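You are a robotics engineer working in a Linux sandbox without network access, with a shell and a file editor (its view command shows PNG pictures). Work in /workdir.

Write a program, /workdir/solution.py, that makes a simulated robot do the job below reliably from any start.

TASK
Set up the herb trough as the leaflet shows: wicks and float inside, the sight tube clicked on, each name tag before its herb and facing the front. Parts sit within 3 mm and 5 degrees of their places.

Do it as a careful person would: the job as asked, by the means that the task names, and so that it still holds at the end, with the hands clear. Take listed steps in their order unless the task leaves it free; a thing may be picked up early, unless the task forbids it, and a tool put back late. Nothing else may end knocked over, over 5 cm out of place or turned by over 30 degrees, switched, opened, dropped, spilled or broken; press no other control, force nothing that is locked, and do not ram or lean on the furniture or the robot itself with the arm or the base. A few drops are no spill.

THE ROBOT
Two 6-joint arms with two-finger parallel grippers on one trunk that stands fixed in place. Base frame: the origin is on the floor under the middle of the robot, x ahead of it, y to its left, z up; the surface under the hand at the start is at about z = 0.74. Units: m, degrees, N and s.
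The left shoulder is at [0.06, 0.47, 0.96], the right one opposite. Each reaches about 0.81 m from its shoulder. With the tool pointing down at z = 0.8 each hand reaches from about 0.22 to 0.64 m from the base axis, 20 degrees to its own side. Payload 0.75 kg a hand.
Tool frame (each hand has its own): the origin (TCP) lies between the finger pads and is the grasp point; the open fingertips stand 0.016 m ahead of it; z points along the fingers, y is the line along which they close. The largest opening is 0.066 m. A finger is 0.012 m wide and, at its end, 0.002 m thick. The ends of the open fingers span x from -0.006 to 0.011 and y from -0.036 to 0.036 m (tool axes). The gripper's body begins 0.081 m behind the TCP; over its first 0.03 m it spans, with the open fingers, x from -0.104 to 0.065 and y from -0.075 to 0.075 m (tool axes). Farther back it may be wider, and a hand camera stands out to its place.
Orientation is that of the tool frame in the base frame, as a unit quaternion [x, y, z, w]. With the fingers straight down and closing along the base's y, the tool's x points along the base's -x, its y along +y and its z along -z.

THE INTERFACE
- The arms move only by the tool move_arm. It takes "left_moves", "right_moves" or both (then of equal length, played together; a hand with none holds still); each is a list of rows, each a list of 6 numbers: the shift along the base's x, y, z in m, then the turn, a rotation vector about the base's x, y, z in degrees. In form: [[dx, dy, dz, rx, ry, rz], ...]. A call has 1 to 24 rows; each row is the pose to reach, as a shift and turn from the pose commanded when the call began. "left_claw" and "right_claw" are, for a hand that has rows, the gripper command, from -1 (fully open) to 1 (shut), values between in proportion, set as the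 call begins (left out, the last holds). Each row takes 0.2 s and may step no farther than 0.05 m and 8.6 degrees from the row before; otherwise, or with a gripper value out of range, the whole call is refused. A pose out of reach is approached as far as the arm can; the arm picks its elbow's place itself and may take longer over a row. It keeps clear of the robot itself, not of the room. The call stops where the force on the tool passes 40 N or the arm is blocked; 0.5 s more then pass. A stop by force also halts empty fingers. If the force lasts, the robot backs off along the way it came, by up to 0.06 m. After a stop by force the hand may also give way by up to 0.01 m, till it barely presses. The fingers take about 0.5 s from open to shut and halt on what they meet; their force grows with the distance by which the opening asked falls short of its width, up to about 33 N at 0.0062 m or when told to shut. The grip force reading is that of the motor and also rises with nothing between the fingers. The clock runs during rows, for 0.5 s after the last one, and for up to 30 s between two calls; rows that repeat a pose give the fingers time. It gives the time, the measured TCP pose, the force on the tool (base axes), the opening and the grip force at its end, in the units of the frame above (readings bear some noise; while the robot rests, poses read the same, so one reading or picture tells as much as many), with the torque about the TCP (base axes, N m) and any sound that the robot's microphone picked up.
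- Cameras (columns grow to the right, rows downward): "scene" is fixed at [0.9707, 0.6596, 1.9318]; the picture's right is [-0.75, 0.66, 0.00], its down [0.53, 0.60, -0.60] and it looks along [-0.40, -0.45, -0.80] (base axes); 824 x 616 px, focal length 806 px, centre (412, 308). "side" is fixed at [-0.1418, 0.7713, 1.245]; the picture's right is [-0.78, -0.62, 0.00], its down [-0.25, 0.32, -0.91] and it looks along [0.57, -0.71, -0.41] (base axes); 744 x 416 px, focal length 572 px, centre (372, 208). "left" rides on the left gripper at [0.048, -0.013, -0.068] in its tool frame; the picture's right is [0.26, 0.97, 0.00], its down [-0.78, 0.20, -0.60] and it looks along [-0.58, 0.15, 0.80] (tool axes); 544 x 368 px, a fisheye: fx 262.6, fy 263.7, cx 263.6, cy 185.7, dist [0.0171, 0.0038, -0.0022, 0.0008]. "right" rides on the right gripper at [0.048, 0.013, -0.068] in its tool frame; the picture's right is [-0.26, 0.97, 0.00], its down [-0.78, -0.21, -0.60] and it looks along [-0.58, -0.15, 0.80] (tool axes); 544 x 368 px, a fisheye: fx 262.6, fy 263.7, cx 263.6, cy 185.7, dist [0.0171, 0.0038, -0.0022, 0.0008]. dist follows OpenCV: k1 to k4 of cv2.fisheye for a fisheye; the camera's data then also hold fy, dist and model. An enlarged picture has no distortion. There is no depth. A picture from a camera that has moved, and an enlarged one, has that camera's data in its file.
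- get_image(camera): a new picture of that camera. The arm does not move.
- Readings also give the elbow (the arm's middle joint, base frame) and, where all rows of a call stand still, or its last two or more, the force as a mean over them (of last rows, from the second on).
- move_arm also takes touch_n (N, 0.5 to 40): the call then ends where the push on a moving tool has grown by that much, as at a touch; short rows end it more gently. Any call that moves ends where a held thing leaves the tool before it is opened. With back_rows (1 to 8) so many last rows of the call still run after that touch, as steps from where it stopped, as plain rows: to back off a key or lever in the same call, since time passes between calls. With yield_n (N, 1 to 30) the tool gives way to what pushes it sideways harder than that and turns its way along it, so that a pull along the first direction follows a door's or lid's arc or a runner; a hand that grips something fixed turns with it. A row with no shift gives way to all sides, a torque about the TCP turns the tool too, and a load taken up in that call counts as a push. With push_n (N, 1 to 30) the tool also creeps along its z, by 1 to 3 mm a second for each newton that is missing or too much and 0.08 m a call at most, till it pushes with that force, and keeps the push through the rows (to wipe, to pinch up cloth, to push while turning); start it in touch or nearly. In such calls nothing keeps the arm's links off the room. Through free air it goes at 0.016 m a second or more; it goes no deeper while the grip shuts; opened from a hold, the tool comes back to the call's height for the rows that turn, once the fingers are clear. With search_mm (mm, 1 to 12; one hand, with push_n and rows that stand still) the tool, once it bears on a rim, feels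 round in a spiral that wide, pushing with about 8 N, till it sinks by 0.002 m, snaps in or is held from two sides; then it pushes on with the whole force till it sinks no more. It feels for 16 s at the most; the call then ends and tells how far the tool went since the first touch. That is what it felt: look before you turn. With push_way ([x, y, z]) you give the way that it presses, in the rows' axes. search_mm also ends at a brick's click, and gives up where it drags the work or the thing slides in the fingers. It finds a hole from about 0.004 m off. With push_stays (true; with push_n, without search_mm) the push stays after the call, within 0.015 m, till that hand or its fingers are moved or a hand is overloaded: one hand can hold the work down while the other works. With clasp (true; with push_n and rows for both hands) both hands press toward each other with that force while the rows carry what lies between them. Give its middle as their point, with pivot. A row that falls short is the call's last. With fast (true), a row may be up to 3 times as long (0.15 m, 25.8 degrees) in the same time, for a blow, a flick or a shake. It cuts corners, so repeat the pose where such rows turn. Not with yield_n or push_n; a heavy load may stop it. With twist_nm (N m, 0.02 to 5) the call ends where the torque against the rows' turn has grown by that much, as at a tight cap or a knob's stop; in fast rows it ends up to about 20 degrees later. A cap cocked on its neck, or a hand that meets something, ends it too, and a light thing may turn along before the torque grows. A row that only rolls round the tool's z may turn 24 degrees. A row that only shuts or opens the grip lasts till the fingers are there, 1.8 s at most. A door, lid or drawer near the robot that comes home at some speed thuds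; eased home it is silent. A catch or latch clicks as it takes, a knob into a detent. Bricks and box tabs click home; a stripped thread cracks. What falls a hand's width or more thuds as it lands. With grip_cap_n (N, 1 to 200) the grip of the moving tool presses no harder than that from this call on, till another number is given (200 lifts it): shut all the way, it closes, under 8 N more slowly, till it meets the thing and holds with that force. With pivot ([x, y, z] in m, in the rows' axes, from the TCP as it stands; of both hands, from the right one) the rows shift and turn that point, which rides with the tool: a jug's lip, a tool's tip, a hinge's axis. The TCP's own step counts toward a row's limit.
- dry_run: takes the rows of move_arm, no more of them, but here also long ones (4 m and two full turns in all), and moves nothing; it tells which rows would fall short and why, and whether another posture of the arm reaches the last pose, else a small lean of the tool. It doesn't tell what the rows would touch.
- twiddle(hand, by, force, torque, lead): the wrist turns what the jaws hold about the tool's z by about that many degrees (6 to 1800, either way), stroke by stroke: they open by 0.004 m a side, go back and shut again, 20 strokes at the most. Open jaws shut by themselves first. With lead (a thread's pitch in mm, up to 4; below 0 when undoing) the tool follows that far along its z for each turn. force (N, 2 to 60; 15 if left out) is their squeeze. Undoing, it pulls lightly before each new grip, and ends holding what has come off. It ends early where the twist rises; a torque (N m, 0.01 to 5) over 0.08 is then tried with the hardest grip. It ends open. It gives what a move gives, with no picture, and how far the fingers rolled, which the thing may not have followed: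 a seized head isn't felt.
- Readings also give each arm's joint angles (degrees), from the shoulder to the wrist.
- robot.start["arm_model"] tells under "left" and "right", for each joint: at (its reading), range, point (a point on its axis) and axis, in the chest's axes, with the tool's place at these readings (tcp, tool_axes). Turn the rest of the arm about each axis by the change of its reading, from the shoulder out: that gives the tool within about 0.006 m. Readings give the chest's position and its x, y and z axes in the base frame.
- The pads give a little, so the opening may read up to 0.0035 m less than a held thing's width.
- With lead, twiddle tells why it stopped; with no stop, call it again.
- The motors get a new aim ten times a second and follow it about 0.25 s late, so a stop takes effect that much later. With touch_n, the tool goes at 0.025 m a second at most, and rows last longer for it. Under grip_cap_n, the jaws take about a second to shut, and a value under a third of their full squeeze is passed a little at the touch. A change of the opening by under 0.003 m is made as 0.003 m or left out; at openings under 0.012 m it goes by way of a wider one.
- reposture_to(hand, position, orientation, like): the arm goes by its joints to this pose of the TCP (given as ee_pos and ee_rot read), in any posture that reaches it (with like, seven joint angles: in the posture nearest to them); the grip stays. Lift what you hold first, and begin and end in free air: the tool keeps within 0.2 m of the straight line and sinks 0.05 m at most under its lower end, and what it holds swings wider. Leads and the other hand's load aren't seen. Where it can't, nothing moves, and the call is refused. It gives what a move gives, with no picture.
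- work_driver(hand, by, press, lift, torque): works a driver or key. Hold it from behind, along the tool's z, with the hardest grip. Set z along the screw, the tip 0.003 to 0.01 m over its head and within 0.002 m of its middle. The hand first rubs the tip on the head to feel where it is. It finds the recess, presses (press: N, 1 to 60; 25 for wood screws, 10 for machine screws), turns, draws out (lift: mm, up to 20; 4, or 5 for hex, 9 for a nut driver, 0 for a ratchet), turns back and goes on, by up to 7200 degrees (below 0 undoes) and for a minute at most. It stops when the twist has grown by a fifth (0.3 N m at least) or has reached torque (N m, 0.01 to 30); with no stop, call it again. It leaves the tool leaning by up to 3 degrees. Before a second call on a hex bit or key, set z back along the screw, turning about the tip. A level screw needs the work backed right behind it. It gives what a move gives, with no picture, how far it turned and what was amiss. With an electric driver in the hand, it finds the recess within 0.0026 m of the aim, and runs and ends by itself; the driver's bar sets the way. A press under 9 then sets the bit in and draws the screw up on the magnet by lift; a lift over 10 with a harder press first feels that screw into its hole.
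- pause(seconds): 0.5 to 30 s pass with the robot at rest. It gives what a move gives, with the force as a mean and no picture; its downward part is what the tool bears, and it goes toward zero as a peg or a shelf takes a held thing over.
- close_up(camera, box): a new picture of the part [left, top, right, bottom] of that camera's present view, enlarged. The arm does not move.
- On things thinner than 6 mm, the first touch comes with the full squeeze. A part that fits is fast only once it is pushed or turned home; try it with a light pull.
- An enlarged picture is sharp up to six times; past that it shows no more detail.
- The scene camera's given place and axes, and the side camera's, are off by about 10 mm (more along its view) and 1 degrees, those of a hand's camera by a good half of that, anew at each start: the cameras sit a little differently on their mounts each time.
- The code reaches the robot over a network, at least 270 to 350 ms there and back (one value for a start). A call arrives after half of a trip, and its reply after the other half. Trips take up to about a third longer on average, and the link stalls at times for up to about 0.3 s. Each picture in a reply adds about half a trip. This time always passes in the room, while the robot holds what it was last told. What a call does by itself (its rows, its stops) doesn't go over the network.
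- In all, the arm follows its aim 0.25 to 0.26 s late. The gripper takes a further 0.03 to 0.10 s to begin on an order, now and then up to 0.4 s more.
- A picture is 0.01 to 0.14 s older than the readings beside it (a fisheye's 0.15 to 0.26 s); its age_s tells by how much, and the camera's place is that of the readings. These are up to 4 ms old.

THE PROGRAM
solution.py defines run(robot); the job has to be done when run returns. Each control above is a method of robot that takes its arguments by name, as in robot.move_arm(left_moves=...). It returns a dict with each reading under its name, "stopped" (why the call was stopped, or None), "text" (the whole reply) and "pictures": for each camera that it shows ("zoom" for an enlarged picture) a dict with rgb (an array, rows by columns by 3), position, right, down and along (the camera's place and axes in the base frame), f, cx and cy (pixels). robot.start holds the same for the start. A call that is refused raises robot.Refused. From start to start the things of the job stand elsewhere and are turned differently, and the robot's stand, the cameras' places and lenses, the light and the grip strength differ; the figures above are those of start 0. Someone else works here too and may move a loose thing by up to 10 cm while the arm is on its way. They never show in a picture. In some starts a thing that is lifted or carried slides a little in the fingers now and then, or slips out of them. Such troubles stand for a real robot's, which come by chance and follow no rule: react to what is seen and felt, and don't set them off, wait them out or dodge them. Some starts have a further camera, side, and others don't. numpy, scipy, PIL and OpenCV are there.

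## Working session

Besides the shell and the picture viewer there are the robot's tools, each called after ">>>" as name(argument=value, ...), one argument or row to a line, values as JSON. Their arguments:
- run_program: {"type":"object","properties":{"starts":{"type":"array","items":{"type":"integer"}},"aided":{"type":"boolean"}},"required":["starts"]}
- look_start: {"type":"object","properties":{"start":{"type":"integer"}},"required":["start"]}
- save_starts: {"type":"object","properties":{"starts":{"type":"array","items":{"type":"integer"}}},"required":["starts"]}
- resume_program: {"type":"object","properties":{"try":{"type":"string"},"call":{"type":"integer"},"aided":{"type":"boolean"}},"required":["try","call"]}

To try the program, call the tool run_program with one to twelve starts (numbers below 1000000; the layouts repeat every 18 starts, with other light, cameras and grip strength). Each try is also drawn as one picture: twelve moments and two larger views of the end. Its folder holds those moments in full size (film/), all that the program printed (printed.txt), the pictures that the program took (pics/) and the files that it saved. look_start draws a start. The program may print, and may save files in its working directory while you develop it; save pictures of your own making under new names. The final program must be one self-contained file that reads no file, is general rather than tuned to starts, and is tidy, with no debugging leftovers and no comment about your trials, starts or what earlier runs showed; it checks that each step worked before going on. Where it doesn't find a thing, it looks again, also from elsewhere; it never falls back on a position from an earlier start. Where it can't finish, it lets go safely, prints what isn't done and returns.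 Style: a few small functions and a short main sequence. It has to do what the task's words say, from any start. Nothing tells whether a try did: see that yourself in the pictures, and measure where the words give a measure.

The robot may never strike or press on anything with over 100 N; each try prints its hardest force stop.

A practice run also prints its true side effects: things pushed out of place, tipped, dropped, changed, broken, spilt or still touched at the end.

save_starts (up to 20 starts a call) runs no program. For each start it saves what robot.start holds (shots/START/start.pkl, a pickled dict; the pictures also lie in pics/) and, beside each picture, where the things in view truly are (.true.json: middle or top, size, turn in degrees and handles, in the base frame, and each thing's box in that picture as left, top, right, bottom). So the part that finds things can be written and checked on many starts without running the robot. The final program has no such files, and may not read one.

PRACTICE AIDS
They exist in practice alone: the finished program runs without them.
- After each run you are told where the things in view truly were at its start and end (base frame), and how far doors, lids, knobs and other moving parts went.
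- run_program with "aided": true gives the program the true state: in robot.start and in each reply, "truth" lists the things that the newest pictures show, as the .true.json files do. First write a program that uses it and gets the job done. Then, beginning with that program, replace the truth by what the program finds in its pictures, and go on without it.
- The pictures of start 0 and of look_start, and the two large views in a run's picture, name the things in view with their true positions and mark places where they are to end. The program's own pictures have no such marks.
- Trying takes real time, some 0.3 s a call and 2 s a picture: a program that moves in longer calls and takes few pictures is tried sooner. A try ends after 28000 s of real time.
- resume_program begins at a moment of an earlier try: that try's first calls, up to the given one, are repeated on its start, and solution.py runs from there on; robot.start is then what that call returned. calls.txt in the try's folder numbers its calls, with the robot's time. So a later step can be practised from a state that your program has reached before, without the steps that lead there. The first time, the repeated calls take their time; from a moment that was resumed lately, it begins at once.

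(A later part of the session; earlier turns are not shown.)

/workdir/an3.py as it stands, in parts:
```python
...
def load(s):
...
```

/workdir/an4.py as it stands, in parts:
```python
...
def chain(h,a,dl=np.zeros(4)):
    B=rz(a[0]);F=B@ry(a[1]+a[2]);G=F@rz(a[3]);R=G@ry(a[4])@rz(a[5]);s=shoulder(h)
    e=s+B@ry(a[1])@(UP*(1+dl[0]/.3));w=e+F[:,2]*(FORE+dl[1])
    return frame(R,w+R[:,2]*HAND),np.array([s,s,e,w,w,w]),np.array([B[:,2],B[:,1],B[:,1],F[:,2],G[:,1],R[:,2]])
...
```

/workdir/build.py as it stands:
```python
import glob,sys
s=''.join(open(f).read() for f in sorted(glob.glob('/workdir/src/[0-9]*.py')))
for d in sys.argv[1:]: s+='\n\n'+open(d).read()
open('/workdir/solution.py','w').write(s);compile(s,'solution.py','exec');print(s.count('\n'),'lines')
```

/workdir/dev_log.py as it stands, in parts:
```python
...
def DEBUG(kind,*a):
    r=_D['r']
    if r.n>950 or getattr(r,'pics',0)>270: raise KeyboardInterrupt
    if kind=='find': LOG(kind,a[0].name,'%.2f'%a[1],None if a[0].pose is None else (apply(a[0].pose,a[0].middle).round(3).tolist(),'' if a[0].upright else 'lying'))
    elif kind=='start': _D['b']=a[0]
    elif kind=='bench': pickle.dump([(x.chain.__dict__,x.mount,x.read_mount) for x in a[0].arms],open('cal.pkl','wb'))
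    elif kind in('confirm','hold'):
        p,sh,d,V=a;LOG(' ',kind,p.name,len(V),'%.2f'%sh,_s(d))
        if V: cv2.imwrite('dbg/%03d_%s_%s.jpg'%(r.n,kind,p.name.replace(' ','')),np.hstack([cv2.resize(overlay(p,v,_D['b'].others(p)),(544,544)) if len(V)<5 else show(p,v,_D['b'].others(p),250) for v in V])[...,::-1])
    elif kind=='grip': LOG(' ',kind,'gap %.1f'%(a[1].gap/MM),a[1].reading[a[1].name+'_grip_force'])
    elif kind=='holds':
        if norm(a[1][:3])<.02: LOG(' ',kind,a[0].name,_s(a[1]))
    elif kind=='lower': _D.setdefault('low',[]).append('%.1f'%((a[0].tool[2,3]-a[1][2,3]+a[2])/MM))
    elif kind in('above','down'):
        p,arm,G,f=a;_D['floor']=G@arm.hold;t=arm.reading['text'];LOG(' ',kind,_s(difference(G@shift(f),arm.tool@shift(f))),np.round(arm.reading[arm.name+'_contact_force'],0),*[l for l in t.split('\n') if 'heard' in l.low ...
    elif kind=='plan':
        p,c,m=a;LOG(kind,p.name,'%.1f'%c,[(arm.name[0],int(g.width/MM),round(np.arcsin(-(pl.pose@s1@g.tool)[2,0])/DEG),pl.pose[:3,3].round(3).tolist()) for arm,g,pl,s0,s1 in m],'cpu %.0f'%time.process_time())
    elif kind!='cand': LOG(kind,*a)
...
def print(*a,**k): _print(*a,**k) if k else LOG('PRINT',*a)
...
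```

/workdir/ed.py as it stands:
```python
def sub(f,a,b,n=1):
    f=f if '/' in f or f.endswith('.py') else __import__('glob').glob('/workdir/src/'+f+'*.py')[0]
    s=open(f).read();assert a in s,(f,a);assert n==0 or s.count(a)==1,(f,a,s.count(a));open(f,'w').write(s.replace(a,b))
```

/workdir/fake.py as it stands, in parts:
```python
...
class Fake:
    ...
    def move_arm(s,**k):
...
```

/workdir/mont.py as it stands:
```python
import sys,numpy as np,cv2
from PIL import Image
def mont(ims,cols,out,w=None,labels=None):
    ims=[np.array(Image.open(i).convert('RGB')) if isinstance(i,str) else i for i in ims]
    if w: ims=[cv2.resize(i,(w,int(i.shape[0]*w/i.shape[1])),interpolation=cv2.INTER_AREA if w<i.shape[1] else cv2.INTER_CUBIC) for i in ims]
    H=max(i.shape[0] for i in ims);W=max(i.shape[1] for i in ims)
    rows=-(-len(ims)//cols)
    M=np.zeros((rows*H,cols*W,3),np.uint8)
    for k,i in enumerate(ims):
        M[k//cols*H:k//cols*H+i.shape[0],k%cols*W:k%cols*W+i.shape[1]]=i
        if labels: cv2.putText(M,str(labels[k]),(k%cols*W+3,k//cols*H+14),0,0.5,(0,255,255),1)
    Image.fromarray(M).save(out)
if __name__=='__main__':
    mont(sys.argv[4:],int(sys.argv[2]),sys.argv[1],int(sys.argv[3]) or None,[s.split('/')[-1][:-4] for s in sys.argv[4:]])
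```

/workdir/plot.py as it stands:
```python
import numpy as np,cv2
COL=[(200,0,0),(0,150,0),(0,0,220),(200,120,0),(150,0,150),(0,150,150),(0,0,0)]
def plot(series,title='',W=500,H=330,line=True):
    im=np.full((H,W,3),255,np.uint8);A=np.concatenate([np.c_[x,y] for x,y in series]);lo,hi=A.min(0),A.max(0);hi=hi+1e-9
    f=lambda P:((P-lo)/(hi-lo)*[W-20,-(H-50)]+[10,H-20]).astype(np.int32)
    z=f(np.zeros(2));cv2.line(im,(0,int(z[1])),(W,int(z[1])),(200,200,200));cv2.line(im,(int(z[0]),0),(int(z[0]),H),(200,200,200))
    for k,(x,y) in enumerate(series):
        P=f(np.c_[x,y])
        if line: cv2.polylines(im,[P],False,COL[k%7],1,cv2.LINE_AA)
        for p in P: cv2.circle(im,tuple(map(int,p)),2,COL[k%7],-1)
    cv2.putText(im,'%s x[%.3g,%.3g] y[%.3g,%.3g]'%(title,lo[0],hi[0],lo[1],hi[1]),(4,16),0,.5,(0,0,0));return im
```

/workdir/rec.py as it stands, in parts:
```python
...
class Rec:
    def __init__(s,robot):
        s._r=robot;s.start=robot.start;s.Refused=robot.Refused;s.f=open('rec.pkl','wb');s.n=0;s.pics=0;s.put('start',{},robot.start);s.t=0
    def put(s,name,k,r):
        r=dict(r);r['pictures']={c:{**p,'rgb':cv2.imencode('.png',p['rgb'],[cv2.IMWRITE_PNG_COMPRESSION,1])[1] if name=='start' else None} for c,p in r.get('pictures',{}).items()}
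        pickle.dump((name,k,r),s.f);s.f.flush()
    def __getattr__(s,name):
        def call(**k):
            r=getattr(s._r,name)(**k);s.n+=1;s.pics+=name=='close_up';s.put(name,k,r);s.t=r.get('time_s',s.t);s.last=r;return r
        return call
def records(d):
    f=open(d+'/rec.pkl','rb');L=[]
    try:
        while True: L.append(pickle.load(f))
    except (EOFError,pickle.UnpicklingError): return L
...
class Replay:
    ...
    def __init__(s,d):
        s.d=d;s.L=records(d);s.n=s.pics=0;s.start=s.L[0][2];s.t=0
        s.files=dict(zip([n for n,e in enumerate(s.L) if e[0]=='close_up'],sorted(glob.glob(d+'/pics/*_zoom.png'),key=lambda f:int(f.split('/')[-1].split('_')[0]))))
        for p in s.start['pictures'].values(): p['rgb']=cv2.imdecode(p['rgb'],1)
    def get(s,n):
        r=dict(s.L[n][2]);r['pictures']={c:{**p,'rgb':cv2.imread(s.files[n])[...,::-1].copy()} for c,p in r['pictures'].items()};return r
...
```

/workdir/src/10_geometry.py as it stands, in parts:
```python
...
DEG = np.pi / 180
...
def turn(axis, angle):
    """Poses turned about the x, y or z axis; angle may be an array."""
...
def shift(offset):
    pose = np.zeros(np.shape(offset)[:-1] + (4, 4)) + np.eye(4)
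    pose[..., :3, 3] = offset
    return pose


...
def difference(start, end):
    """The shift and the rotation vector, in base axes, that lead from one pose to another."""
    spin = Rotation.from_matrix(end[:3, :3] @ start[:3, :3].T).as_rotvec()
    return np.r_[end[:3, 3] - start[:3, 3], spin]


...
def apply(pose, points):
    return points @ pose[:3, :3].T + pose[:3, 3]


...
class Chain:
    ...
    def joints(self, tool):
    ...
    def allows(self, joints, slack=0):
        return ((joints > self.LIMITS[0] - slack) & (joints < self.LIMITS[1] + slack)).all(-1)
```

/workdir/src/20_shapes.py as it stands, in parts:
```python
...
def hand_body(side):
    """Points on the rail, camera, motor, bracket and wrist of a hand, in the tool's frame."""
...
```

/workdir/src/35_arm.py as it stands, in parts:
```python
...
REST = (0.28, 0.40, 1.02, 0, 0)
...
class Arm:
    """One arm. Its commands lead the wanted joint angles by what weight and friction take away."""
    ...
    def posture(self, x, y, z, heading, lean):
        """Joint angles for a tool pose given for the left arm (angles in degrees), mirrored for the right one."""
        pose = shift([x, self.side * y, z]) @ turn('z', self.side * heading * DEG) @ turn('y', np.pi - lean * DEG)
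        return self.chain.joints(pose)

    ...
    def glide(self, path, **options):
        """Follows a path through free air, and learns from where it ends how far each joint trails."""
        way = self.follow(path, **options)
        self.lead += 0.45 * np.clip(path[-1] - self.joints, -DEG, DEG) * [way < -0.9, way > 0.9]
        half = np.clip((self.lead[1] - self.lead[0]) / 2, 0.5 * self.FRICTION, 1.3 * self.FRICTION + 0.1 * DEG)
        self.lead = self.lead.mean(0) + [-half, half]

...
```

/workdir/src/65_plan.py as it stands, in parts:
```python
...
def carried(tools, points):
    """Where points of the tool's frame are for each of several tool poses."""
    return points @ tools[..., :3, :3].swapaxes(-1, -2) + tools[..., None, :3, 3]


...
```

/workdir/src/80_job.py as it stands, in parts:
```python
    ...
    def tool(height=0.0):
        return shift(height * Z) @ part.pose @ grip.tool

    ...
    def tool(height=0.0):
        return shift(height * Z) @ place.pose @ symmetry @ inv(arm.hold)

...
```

View /workdir/v/a.png

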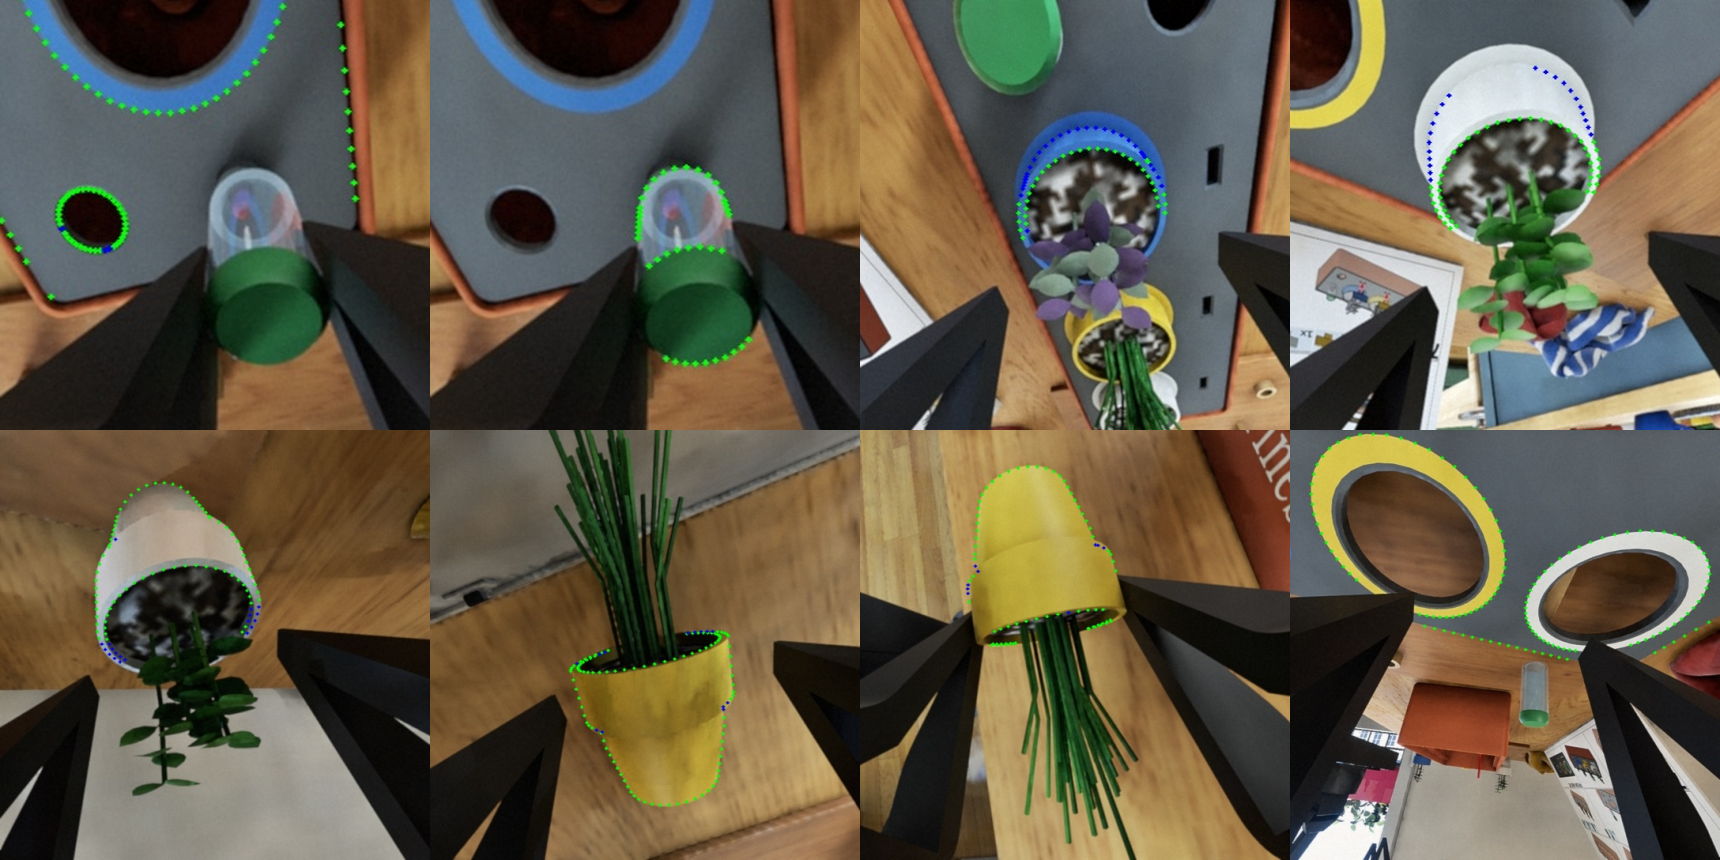

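```bash
cd /workdir && python3 - <<'E'
from ed import sub
sub('dev_log.py',"    if r.n>1300: raise KeyboardInterrupt\n","    if r.n>950 or getattr(r,'pics',0)>270: raise KeyboardInterrupt\n")
sub('rec.py',"s.n=0;s.put('start',{},robot.start)","s.n=0;s.pics=0;s.put('start',{},robot.start)")
sub('rec.py',"s.n+=1;s.put(name,k,r)","s.n+=1;s.pics+=name=='close_up';s.put(name,k,r)")
sub('rec.py',"s.d=d;s.L=records(d);s.n=0;","s.d=d;s.L=records(d);s.n=s.pics=0;")
E
cat > tr.py <<'E'
import sys
from rec import records
L=records(sys.argv[1]);last={}
for n in range(int(sys.argv[2]),min(len(L),int(sys.argv[3]))):
    for name in sys.argv[4:]:
        t=[(x['centre'],x.get('yaw'),x.get('tilt')) for x in L[n][2].get('truth') or [] if x['name'].endswith(name)]
        if t and t!=last.get(name): print(n,name,*t);last[name]=t
E
python3 tr.py runs/011_start7 200 222 "deck board" "trough deck"; python3 tr.py runs/011_start7 338 372 tube "trough deck"
```

```text
200 trough deck ([0.474, 0.307, 0.768], 168.0, 0)
206 deck board ([0.451, 0.242, 0.752], -93.0, 0)
213 deck board ([0.449, 0.242, 0.752], -93.0, 0)
213 trough deck ([0.472, 0.307, 0.768], 168.0, 0)
215 trough deck ([0.471, 0.307, 0.768], 168.0, 0)
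216 deck board ([0.442, 0.242, 0.752], -92.0, 0)
216 trough deck ([0.474, 0.307, 0.769], 168.0, 0)
217 trough deck ([0.473, 0.307, 0.795], 168.0, 1)
219 trough deck ([0.485, -0.058, 0.859], -90.0, 0)
338 tube ([0.51, -0.178, 0.848], -68.0, 0)
338 trough deck ([0.487, -0.059, 0.809], -90.0, 0)
339 tube ([0.51, -0.179, 0.848], -68.0, 0)
340 tube ([0.511, -0.18, 0.848], -68.0, 1)
341 tube ([0.511, -0.18, 0.846], -68.0, 1)
343 tube ([0.513, -0.179, 0.846], -68.0, 1)
343 trough deck ([0.488, -0.059, 0.809], -89.0, 0)
345 tube ([0.514, -0.178, 0.846], -68.0, 1)
345 trough deck ([0.488, -0.06, 0.809], -90.0, 0)
347 tube ([0.512, -0.18, 0.872], -68.0, 1)
349 tube ([0.512, -0.178, 0.861], -67.0, 0)
351 tube ([0.512, -0.178, 0.847], -68.0, 0)
352 tube ([0.512, -0.178, 0.846], -68.0, 0)
355 tube ([0.513, -0.178, 0.846], -68.0, 1)
355 trough deck ([0.489, -0.06, 0.809], -90.0, 0)
357 tube ([0.511, -0.18, 0.872], -68.0, 0)
359 tube ([0.513, -0.178, 0.863], -68.0, 0)
361 tube ([0.512, -0.18, 0.848], -67.0, 1)
362 tube ([0.513, -0.178, 0.848], -67.0, 0)
363 tube ([0.511, -0.179, 0.848], -67.0, 1)
364 tube ([0.512, -0.178, 0.848], -67.0, 0)
365 tube ([0.513, -0.178, 0.846], -67.0, 0)
366 tube ([0.512, -0.178, 0.845], -67.0, 0)
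367 tube ([0.512, -0.178, 0.839], -67.0, 0)
370 tube ([0.512, -0.178, 0.838], -67.0, 0)
370 trough deck ([0.489, -0.06, 0.809], -89.0, 0)
```

```bash
cd /workdir && cat > dev_exp.py <<'E'
import pickle
def run(robot):
    if robot.start['time_s']>1:
        def T(r): return [(x['name'][-4:],x['centre'],x['tilt']) for x in r.get('truth',[]) if x['name'] in('sight tube','trough deck')]
        print(T(robot.start),robot.start['right_ee_pos'])
        r=robot.move_arm(right_moves=[[0]*6]*3,push_n=20,search_mm=5,push_way=[0,0,-1])
        print(T(r),r['time_s']-robot.start['time_s'],r['right_ee_pos'],r['right_contact_force'],[l for l in r['text'].split('\n') if not l.startswith(('left','right_','chest','time_s'))]);return
    arm=Arm(robot,'left');o=Arm(robot,'right');o.glide([o.posture(*REST)]);arm.glide([arm.posture(*REST)]);rng=np.random.default_rng(0);D=[]
    while len(D)<700:
        T=shift(rng.uniform([.2,-.1,.77],[.42,.68,.95]))@turn('z',rng.uniform(0,6.28))@turn('y',np.pi-rng.uniform(0,63)*DEG)@turn('z',rng.uniform(0,6.28))
        q=arm.chain.joints(T)
        if not arm.chain.allows(q) or apply(T,-.2*Z)[0]>.27: continue
        P=arm.chain.tool(np.linspace(arm.joints,q,9)[1:])
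        try: t=robot.dry_run(left_moves=[(difference(arm.command,p)/[1,1,1,DEG,DEG,DEG]).tolist() for p in P])['text']
        except robot.Refused as e: t='REFUSED '+str(e)
        D.append((T,q,t))
    pickle.dump(D,open('dry.pkl','wb'))
E
python3 build.py dev_exp.py
```

```text
1493 lines
```

>>> resume_program(
  try="011_start7",
  call=340,
  aided=true,
)

```text
start 7: the program ran to its end; ended at 648 s after 1 calls; force stops 0; side effects: herb sight is still touched; picture: runs/012_start7/film.png
truly, at the start (base frame, m): herb trough middle [0.487, -0.061, 0.777], turned -89.0 degrees; trough deck middle [0.474, 0.307, 0.768], turned 168.0 degrees; basil pot middle [0.582, -0.495, 0.806], turned 59.0 degrees; basil name tag middle [0.565, -0.314, 0.769], turned -95.0 degrees; wick stick middle [0.293, -0.114, 0.761], turned -29.0 degrees; chives pot middle [0.445, -0.621, 0.769], turned 172.0 degrees; chives name tag middle [0.461, -0.305, 0.769], turned -95.0 degrees; wick stick middle [0.381, -0.108, 0.761], turned 31.0 degrees; sage pot middle [0.309, -0.468, 0.806], turned -9.0 degrees; sage name tag middle [0.356, -0.297, 0.769], turned -95.0 degrees; wick stick middle [0.363, 0.028, 0.761], turned 53.0 degrees; gauge float middle [0.513, 0.165, 0.793], turned 64.0 degrees; sight tube middle [0.558, 0.172, 0.774], turned 53.0 degrees; herb pot board middle [0.456, -0.365, 0.752], turned -95.0 degrees; trough deck board middle [0.451, 0.242, 0.752], turned -93.0 degrees; serviette middle [0.713, -0.389, 0.76], its own corners [[0.642, -0.425, 0.751], [0.669, -0.319, 0.758], [0.671, -0.336, 0.757], [0.787, -0.485, 0.741]], 25% lying open
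truly, at the end (base frame, m): herb trough middle [0.487, -0.064, 0.777], turned -90.0 degrees; trough deck middle [0.488, -0.064, 0.809], turned -90.0 degrees; basil pot middle [0.582, -0.495, 0.806], turned 59.0 degrees; basil name tag middle [0.565, -0.314, 0.769], turned -95.0 degrees; wick stick middle [0.502, -0.124, 0.766], turned 60.0 degrees; chives pot middle [0.445, -0.621, 0.769], turned 172.0 degrees; chives name tag middle [0.461, -0.305, 0.769], turned -95.0 degrees; wick stick middle [0.502, -0.043, 0.766], turned 47.0 degrees; sage pot middle [0.309, -0.468, 0.806], turned -9.0 degrees; sage name tag middle [0.356, -0.297, 0.769], turned -95.0 degrees; wick stick middle [0.502, 0.037, 0.766], turned 34.0 degrees; gauge float middle [0.509, -0.182, 0.789], turned -19.0 degrees; sight tube middle [0.51, -0.182, 0.838], turned -68.0 degrees; herb pot board middle [0.456, -0.365, 0.752], turned -95.0 degrees; herb trough leaflet middle [0.768, -0.086, 0.873], turned -88.0 degrees; serviette middle [0.713, -0.389, 0.76], its own corners [[0.642, -0.425, 0.751], [0.669, -0.319, 0.758], [0.671, -0.336, 0.757], [0.787, -0.485, 0.741]], 25% lying open
[('deck', [0.487, -0.059, 0.809], 0), ('tube', [0.511, -0.18, 0.848], 1)] [0.5146, -0.1865, 0.866]
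[('deck', [0.488, -0.064, 0.809], 0), ('tube', [0.51, -0.182, 0.838], 0)] 16.399999999999977 [0.5134, -0.1888, 0.8546] [-0.6, -0.7, 1.4] ["right joints allow a turn about the tool's z of: [50.0, -290.0]", 'the right tool went since the first touch: [-0.0019, -0.0031, -0.0084]', 'heard: snap', 'stopped in row 3 (right hand): it sank and bears again, or is held from two sides; the commanded pose is now the measured one']
```

>>> run_program(
  starts=[1],
  aided=true,
)

```text
start 1: the program ran to its end; ended at 226 s after 702 calls; force stops 0; side effects: none; picture: runs/013_start1/film.png
truly, at the start (base frame, m): herb trough middle [0.443, -0.023, 0.777], turned -88.0 degrees; trough deck middle [0.423, 0.386, 0.768], turned 7.0 degrees; basil pot middle [0.484, -0.477, 0.797], turned 83.0 degrees; basil name tag middle [0.51, -0.26, 0.769], turned -90.0 degrees; wick stick middle [0.346, 0.103, 0.761], turned 147.0 degrees; chives pot middle [0.324, -0.124, 0.797], turned -17.0 degrees; chives name tag middle [0.405, -0.26, 0.769], turned -90.0 degrees; wick stick middle [0.355, 0.166, 0.746], turned -7.0 degrees; sage pot middle [0.371, -0.485, 0.797], turned -162.0 degrees; sage name tag middle [0.3, -0.26, 0.769], turned -90.0 degrees; wick stick middle [0.308, 0.279, 0.77], turned 18.0 degrees; gauge float middle [0.468, 0.239, 0.793], turned 91.0 degrees; sight tube middle [0.547, 0.233, 0.774], turned 145.0 degrees; herb pot board middle [0.405, -0.32, 0.752], turned -90.0 degrees; serviette middle [0.663, -0.339, 0.76], its own corners [[0.592, -0.375, 0.751], [0.619, -0.269, 0.758], [0.621, -0.286, 0.757], [0.737, -0.435, 0.741]], 25% lying open; trough deck board middle [0.417, 0.313, 0.752], turned -89.0 degrees
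truly, at the end (base frame, m): herb trough middle [0.443, -0.023, 0.777], turned -88.0 degrees; trough deck middle [0.423, 0.386, 0.768], turned 7.0 degrees; basil pot middle [0.484, -0.477, 0.797], turned 83.0 degrees; basil name tag middle [0.51, -0.26, 0.769], turned -90.0 degrees; wick stick middle [0.346, 0.103, 0.761], turned 147.0 degrees; chives pot middle [0.324, -0.124, 0.797], turned -17.0 degrees; chives name tag middle [0.405, -0.26, 0.769], turned -90.0 degrees; wick stick middle [0.355, 0.166, 0.746], turned -7.0 degrees; sage pot middle [0.371, -0.485, 0.797], turned -162.0 degrees; sage name tag middle [0.3, -0.26, 0.769], turned -90.0 degrees; wick stick middle [0.308, 0.279, 0.77], turned 18.0 degrees; gauge float middle [0.468, 0.239, 0.793], turned 91.0 degrees; sight tube middle [0.547, 0.233, 0.774], turned 145.0 degrees; herb pot board middle [0.405, -0.32, 0.752], turned -90.0 degrees; red sock middle [0.408, 0.525, 0.759], its own corners (two of the hem, then the upper outer ends) [[0.485, 0.537, 0.747], [0.381, 0.544, 0.741], [0.399, 0.512, 0.741], [0.396, 0.466, 0.743]], the middle of its top edge [0.433, 0.539, 0.797], 34% lying open; trough deck board middle [0.417, 0.313, 0.752], turned -89.0 degrees
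```

```bash
cd /workdir && python3 - <<'E'
from off import *
import re
from plot import plot
D=pickle.load(open('runs/013_start1/dry.pkl','rb'))
C=collections.Counter();lab=[]
for T,q,t in D:
    m=re.findall(r'rows? ([\d, toand-]+): ([^;)]*)',t);k=tuple(sorted(set(x[1][:60] for x in m)));C[k]+=1;lab.append(1 if any('body' in x for x in k) else 2 if k else 0)
print(C.most_common(8));print(D[0][2][-300:]);lab=np.array(lab);print(D[np.argmax(lab==1)][2][-500:])
T=np.array([d[0] for d in D]);Q=np.array([d[1] for d in D])/DEG;W=T[:,:3,3]-.2*T[:,:3,2];H=carried(T,hand_body(1));mx=H[np.arange(len(H)),H[...,0].argmin(1)]
f=lambda a,b,t:plot([(a[lab==k],b[lab==k]) for k in(1,0,2)],t,line=False)
mont([f(W[:,1],W[:,0],'wy wx'),f(W[:,1],W[:,2],'wy wz'),f(mx[:,1],mx[:,0],'hand y minx'),f(Q[:,1],Q[:,2],'q1 q2'),f(Q[:,5],Q[:,4],'q5 q4'),f(Q[:,2],Q[:,4],'q2 q4')],3,'v/a.png')
E
```

```text
[((), 487), (('joint 6 at its end (1 is at the shoulder',), 110), (("the arm would meet the robot's body",), 97), (("the arm can't take that pose from this posture",), 3), (('joint 4 at its end (1 is at the shoulder',), 2), (('the arm is stretched',), 1)]
every row is in reach
left hand would fall short: row 7, 8 (row 7: the arm would meet the robot's body; short by 0.013 m and 8.0 degrees; no clear posture reaches the last pose from here; it does with the tool turned by [-19.0, 23.0, 3.0] degrees about the base axes)
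```

View /workdir/v/a.png

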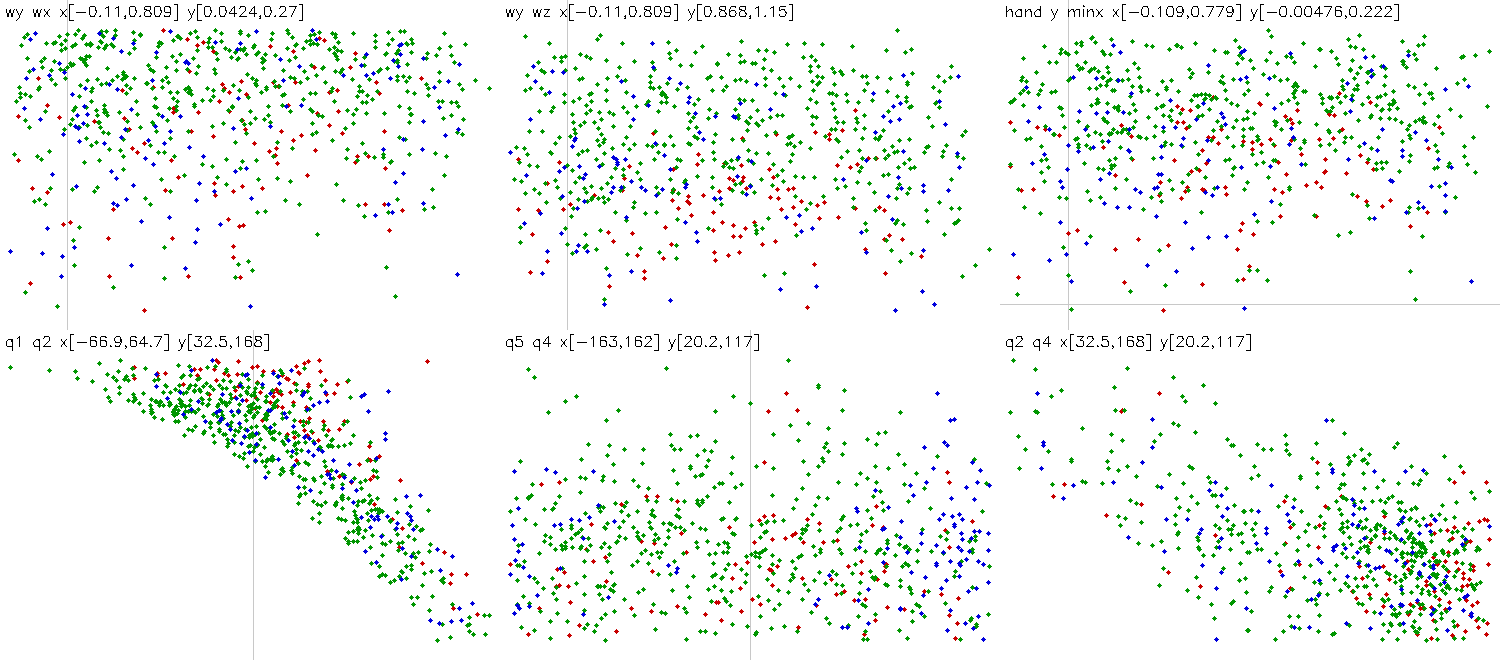

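```bash
cd /workdir && ls && wc -l src/* && cat src/10* src/20*
```

```text
__pycache__
an1.py
an2.py
an3.py
an4.py
an5.py
an6.py
an7.py
build.py
data
dev_exp.py
dev_log.py
dev_survey.py
draw.py
ed.py
fake.py
kin.py
lib0.py
mont.py
off.py
par.sh
pics
plot.py
rec.py
replay.py
rtext.py
runs
sfm.py
shots
solution.py
src
start0
t_cal.py
t_col.py
t_find.py
t_flat.py
t_gauge.py
t_lag.py
t_lag2.py
t_miss.py
t_piece.py
t_plan.py
t_servo.py
t_shape.py
t_text.py
t_votes.py
tab.py
tr.py
v
  133 src/10_geometry.py
  201 src/20_shapes.py
  112 src/30_view.py
  153 src/35_arm.py
  123 src/40_calibrate.py
  155 src/50_fit.py
  102 src/55_find.py
   50 src/60_clutter.py
  154 src/65_plan.py
  122 src/70_bench.py
  169 src/80_job.py
 1474 total
"""Sets up the self-watering herb trough with two arms and their hand cameras.

Lengths are in metres and angles in radians; a pose is a 4 x 4 matrix in the base frame.
"""
import collections
import contextlib
import functools
import itertools

import cv2
import numpy as np
from scipy import ndimage
from scipy.spatial import ConvexHull
from scipy.spatial.transform import Rotation

MM = 1e-3
DEG = np.pi / 180
X, Y, Z = np.eye(3)
TABLE = 0.740
BOARD = 0.749
WIDEST = 0.066


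class Failed(Exception):
    """A step did not work."""


class Lost(Failed):
    """A part is not where it was thought to be."""

    def __init__(self, part):
        super().__init__(f'the {part.name} is not where it was expected')
        self.part = part


# ---------------------------------------------------------------- geometry

def turn(axis, angle):
    """Poses turned about the x, y or z axis; angle may be an array."""
    i, j = {'x': (1, 2), 'y': (2, 0), 'z': (0, 1)}[axis]
    pose = np.zeros(np.shape(angle) + (4, 4)) + np.eye(4)
    pose[..., i, i] = pose[..., j, j] = np.cos(angle)
    pose[..., j, i] = np.sin(angle)
    pose[..., i, j] = -np.sin(angle)
    return pose


def shift(offset):
    pose = np.zeros(np.shape(offset)[:-1] + (4, 4)) + np.eye(4)
    pose[..., :3, 3] = offset
    return pose


def motion(step):
    """The pose given by a shift and a rotation vector."""
    pose = shift(step[:3])
    pose[:3, :3] = cv2.Rodrigues(np.array(step[3:], float))[0]
    return pose


def difference(start, end):
    """The shift and the rotation vector, in base axes, that lead from one pose to another."""
    spin = Rotation.from_matrix(end[:3, :3] @ start[:3, :3].T).as_rotvec()
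    return np.r_[end[:3, 3] - start[:3, 3], spin]


def moved(pose, step):
    """The pose after a shift and a turn about its own origin, both in base axes."""
    return shift(pose[:3, 3]) @ motion(step) @ shift(-pose[:3, 3]) @ pose


def apply(pose, points):
    return points @ pose[:3, :3].T + pose[:3, 3]


def norm(vectors):
    return np.linalg.norm(vectors, axis=-1)


def unit(vectors):
    return vectors / (norm(vectors)[..., None] + 1e-12)


def grid(*axes):
    """Every combination of the given coordinates, one to a row."""
    return np.stack(np.meshgrid(*axes, indexing='ij'), -1).reshape(-1, len(axes))


def scatter(count, dimensions):
    """Points spread evenly between -1 and 1, the first one in the middle."""
    return (np.arange(count)[:, None] * np.sqrt([2, 3, 5, 7, 11, 13][:dimensions]) + 0.5) % 1 * 2 - 1


inv = np.linalg.inv


class Chain:
    """Kinematics of one arm, with errors in its joint zeros, its mounting and its link lengths."""
    SPREAD = np.r_[np.array([1, 1, 1, 4, 4, 4]) * DEG, [1.5 * MM] * 3, [0.5 * DEG] * 3, [0.4 * MM] * 2]
    LIMITS = np.array([[-165, -95, 25, -120, 20, -163], [165, 66, 168, 120, 119, 163]]) * DEG
    CRANK = np.arctan2(0.05955, 0.3)
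    HAND = 0.1998

    def __init__(self, shoulder, errors=0 * SPREAD):
        self.zeros = errors[:6]
        self.base = shift(shoulder) @ motion(errors[6:12])
        self.upper, self.fore = errors[12:] + [np.hypot(0.05955, 0.3), 0.3]

    def elbow(self, joints):
        a = (joints + self.zeros).T
        upper_arm = turn('y', a[1] + self.CRANK) @ shift(self.upper * Z)
        return self.base @ turn('z', a[0]) @ upper_arm @ turn('y', a[2] - self.CRANK)

    def tool(self, joints):
        a = (joints + self.zeros).T
        wrist = turn('z', a[3]) @ turn('y', a[4]) @ turn('z', a[5])
        return self.elbow(joints) @ shift(self.fore * Z) @ wrist @ shift(self.HAND * Z)

    def joints(self, tool):
        local = inv(self.base) @ tool
        x, y, z = (local[..., :3, 3] - self.HAND * local[..., :3, 2]).T
        cosine = (x * x + y * y + z * z - self.upper ** 2 - self.fore ** 2) / (2 * self.upper * self.fore)
        bend = np.arccos(np.clip(cosine, -1, 1))
        waist = np.arctan2(y, x)
        lean = np.arctan2(np.hypot(x, y), z)
        lean = lean - np.arctan2(self.fore * np.sin(bend), self.upper + self.fore * np.cos(bend))
        w = turn('y', -lean - bend) @ turn('z', -waist) @ local
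        return np.stack([waist, lean - self.CRANK, bend + self.CRANK,
                         np.arctan2(w[..., 1, 2], w[..., 0, 2]), np.arccos(np.clip(w[..., 2, 2], -1, 1)),
                         np.arctan2(w[..., 2, 1], -w[..., 2, 0])], -1) - self.zeros

    def allows(self, joints, slack=0):
        return ((joints > self.LIMITS[0] - slack) & (joints < self.LIMITS[1] + slack)).all(-1)


# ---------------------------------------------------------------- shapes, given in mm

def ring(z, radius, half_x=0, half_y=0, at=(0, 0)):
    """A level circle, or a rectangle whose corners have that radius."""
    angles = (np.arange(4)[:, None] + np.linspace(0, 1, 6 if radius < 15 else 10)) * np.pi / 2
    corners = np.maximum([half_x - radius, half_y - radius], 0) * [[1, 1], [-1, 1], [-1, -1], [1, -1]]
    points = (corners[:, None] + radius * np.stack([np.cos(angles), np.sin(angles)], -1)).reshape(-1, 2)
    return np.c_[points + at, np.full(len(points), z)]


def lathe(*profile, at=(0, 0)):
    return np.concatenate([ring(z, radius, at=at) for z, radius in profile])


def spread_out(points, spacing):
    """A few of the points, such that none of the rest is farther than that from them."""
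    chosen, nearest = [], 1 + norm(points - points.mean(0))
    while nearest.max() > spacing:
        chosen.append(nearest.argmax())
        nearest = np.minimum(nearest, norm(points - points[chosen[-1]]))
    return points[chosen]


class Piece:
    """A convex piece. One with a colour is looked for in pictures; a solid one hides things and is kept clear of."""

    def __init__(self, colour, corners, solid=True):
        self.corners = np.unique(np.round(corners, 6), axis=0) * MM
        self.low, self.high = self.corners.min(0), self.corners.max(0)
        self.flat = self.low[2] == self.high[2]
        self.colour, self.solid = colour, solid and not self.flat
        if not self.flat:
            self.hull = ConvexHull(self.corners)
            self.faces = np.unique(self.hull.equations.round(5), axis=0)

    def distance(self, points):
        """About how far outside the points lie, in the piece's own frame; below zero inside."""
        return (points @ self.faces[:, :3].T + self.faces[:, 3]).max(-1)

    def hides(self, eye, points):
        """Whether the piece lies between the eye and each point, in the piece's own frame."""
        start = self.faces[:, :3] @ eye + self.faces[:, 3] + 0.1 * MM
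        rate = (points - eye) @ self.faces[:, :3].T + 1e-12
        cut = -start / rate
        return np.where(rate < 0, cut, 0).max(1, initial=0) < np.where(rate > 0, cut, 1).min(1, initial=1)

    def skin(self, spacing):
        """Points all over the surface, no farther than that from each other."""
        parts = min(30, 2 + int(norm(self.high - self.low) / spacing))
        shares = grid(*[range(parts + 1)] * 3)
        points = shares[shares.sum(1) == parts] / parts @ self.corners[self.hull.simplices]
        return spread_out(points.reshape(-1, 3), spacing)


def finger_sections(gap, levels):
    """Corners of the cross-sections of both fingers, in the tool's frame."""
    table = np.array([(-80, -24, 22, 8, 27), (-53, -32, 32, 7, 27), (-35, -25, 26, 5, 25), (16, -4, 8, 0, 2)])
    bounds = np.array([np.interp(levels, table[:, 0], column) for column in table.T]).T
    finger = np.concatenate([grid(np.linspace(*row[1:3], 5), row[3:5], row[:1]) for row in bounds]) * MM + gap / 2 * Y
    return np.array([finger, finger * [1, -1, 1]])


@functools.cache
def hand_body(side):
    """Points on the rail, camera, motor, bracket and wrist of a hand, in the tool's frame."""
    blocks = [grid([-24, 14], [-75, 75], [-103, -76]), grid([40, 67], [-16 - 13 * side, 16 - 13 * side], [-96, -68]),
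              grid([-62, 45], [-22, 22], [-132, -100]),
              [(x, y, z) for x, z in ((-63, -114), (-105, -94), (-116, -118), (-75, -138)) for y in (-27, 27)],
              grid([-38, 38], [-30, 30], [-230, -132])]
    return spread_out(np.concatenate([Piece(None, corners).skin(6 * MM) for corners in blocks]), 10 * MM)


def hand_points(side, gap):
    return np.r_[finger_sections(gap, np.linspace(-72, 16, 12)).reshape(-1, 3), hand_body(side)]


POT_PLACES = [(-100, 14), (-20, 14), (60, 14)]
TAG_PLACES = [(-100, -40), (-20, -40), (60, -40)]
GAUGE_PLACE = (118, 23)
HERBS = {'basil': 'white', 'chives': 'yellow', 'sage': 'blue'}
SPINS = turn('z', np.arange(0, 360, 10) * DEG)
PAD = np.array([2, 0, 10]) * MM  # the middle of the fingertips, in the tool's frame

Grip = collections.namedtuple('Grip', 'tool width opening cost')


def grips(point, width, leans, spins=(0,), cost=0.0):
    """Ways to pinch a part at a point, with the tool leaning by so many degrees from the part's upright."""
    return [Grip(shift(np.multiply(point, MM)) @ turn('z', spin * DEG) @ turn('y', np.pi - lean * DEG) @ shift(-PAD),
                 width * MM, min((width + 12) * MM, WIDEST), cost + min((lean - 5) / 40, 1.1, key=abs) ** 4)
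            for lean in leans for spin in spins]


def lying(radius):
    return shift(radius * MM * Z) @ turn('y', np.pi / 2)


class Part:
    """A thing of the job. Its origin is the middle of its foot."""
    stances = [np.eye(4)]  # the ways it may rest on a level surface
    symmetries = np.eye(4)[None]
    entry = np.zeros(3)  # the point that has to be aimed best
    play = 5 * DEG  # how far it may lean in its place
    sunk = 0.0  # how much of its foot is hidden in a socket
    fast = True  # false for a part that has yet to be clicked on
    LEANS = range(-60, 61, 5)
    ACROSS = (-120, -105, -90, -75, 75, 90, 105, 120)

    def __init__(self, name, pieces):
        self.name, self.pieces, self.colour, self.pose = name, pieces, pieces[0].colour, None
        self.solids = [piece for piece in pieces if piece.solid]
        self.skin = np.concatenate([piece.skin(4 * MM + 0.04 * norm(piece.high - piece.low)) for piece in self.solids])
        self.middle = (self.skin.min(0) + self.skin.max(0)) / 2
        self.radius = norm(self.skin - self.middle).max()

    @property
    def upright(self):
        return abs(self.pose[2, 2]) > 0.9


class Trough(Part):
    def __init__(self):
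        pieces = [Piece('clay', np.r_[ring(0, 7, 149.6, 61.3), ring(74.3, 7, 149.7, 61.7)], solid=False),
                  Piece('dark', ring(74.3, 5, 146, 58))]
        for side in (1, -1):
            pieces += [Piece(None, grid([-146, 146], [side * 57, side * 61], [1, 74])),
                       Piece(None, grid([-146, 146], [side * 51, side * 57], [62, 68])),
                       Piece(None, grid([side * 145, side * 149], [-57, 57], [1, 74]))]
        for at in POT_PLACES:
            pieces += [Piece('light', ring(16, 10.5, at=at)), Piece('dark', ring(15.5, 6.6, at=at))]
        pieces += [Piece('light', ring(16.5, 17.3, at=GAUGE_PLACE)), Piece('dark', ring(16, 13.7, at=GAUGE_PLACE))]
        super().__init__('trough', pieces)


class Deck(Part):
    entry = np.r_[GAUGE_PLACE, 0] * MM / 2
    play = 0.9 * DEG
    grips = [*grips((20, 14, 13), 31, Part.LEANS, (90, 270)), *grips((-60, 14, 13), 31, Part.LEANS, (90, 270), 0.7),
             *grips((-20, -34.5, 17), 45, Part.LEANS, (0, 180), 1.5)]

    def __init__(self):
        pieces = [Piece('grey', np.r_[ring(8, 7, 144.8, 57), ring(15, 7, 144.8, 57)]),
                  Piece(None, lathe((0, 7.5), (22.8, 7.5), at=GAUGE_PLACE)), Piece('any', ring(15.1, 11, at=(118, -28)))]
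        for colour, hole, slot in zip(HERBS.values(), POT_PLACES, TAG_PLACES):
            pieces += [Piece(colour, ring(15.1, 33.7, at=hole)), Piece('dark', ring(15.1, 0, 7.4, 2.2, at=slot))]
        super().__init__('deck', pieces)


class Wick(Part):
    stances = [np.eye(4), lying(6)]
    symmetries = np.r_[SPINS, SPINS @ shift(41 * MM * Z) @ turn('y', np.pi)]
    grips = [*grips((0, 0, 31), 12, Part.LEANS), *grips((-1.5, 0, 22), 12, [90], cost=0.2),
             *grips((-4, 0, 32), 12, range(35, 70, 5), cost=0.3), *grips((4, 0, 32), 12, range(-65, -30, 5), cost=0.3)]

    def __init__(self):
        super().__init__('wick', [Piece('white', lathe((0, 4.5), (1.5, 6), (39.5, 6), (41, 4.5)))])


class Float(Part):
    stances = [np.eye(4), lying(13)]
    symmetries = SPINS
    grips = [*grips((0, 0, 76), 4.5, Part.LEANS), *grips((0, 0, 19), 26, [*Part.LEANS, *Part.ACROSS], cost=0.5)]

    def __init__(self):
        super().__init__('float', [Piece('white', lathe((0, 11.5), (1.5, 13), (28.5, 13))),
                                   Piece('red', lathe((28.5, 2.3), (87, 2.3), (88.3, 1)))])


class Tube(Part):
    fast = False
    stances = [np.eye(4), lying(11)]
    symmetries = SPINS
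    grips = grips((0, 0, 34), 22, [*Part.LEANS, *Part.ACROSS])

    def __init__(self):
        super().__init__('sight tube', [Piece('green', lathe((42, 11), (47.2, 11), (50, 8.2))),
                                        Piece('any', lathe((0, 11), (42, 11)))])


class Pot(Part):
    stances = [np.eye(4), lying(29)]
    symmetries = SPINS
    grips = grips((0, 0, 48), 58, [*Part.LEANS, *Part.ACROSS])

    def __init__(self, herb):
        super().__init__(f'{herb} pot', [Piece(HERBS[herb], lathe((36, 29.2), (56, 29.2))),
                                         Piece(HERBS[herb], lathe((0, 20), (23, 24.7), (36, 25.2))),
                                         Piece('dark', ring(56.1, 26.5)),
                                         Piece(None, lathe((56, 12), (78, 24), (108, 24), (114, 16)))])


class Tag(Part):
    sunk = 13 * MM
    stances = [np.eye(4), *(shift(2 * MM * Z) @ turn('x', np.array([np.pi, -np.pi]) / 2))]
    grips = [*grips((0, 0, 27), 4, Part.LEANS, (0, 180)), *grips((0, 0, 27), 44, Part.LEANS, (90, 270), 0.5)]

    def __init__(self, herb):
        super().__init__(f'{herb} tag', [Piece(HERBS[herb], grid([-22, 22], [-2, 2], [13, 37])),
                                         Piece(HERBS[herb], grid([-7, 7], [-2, 2], [0, 13]))])
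```

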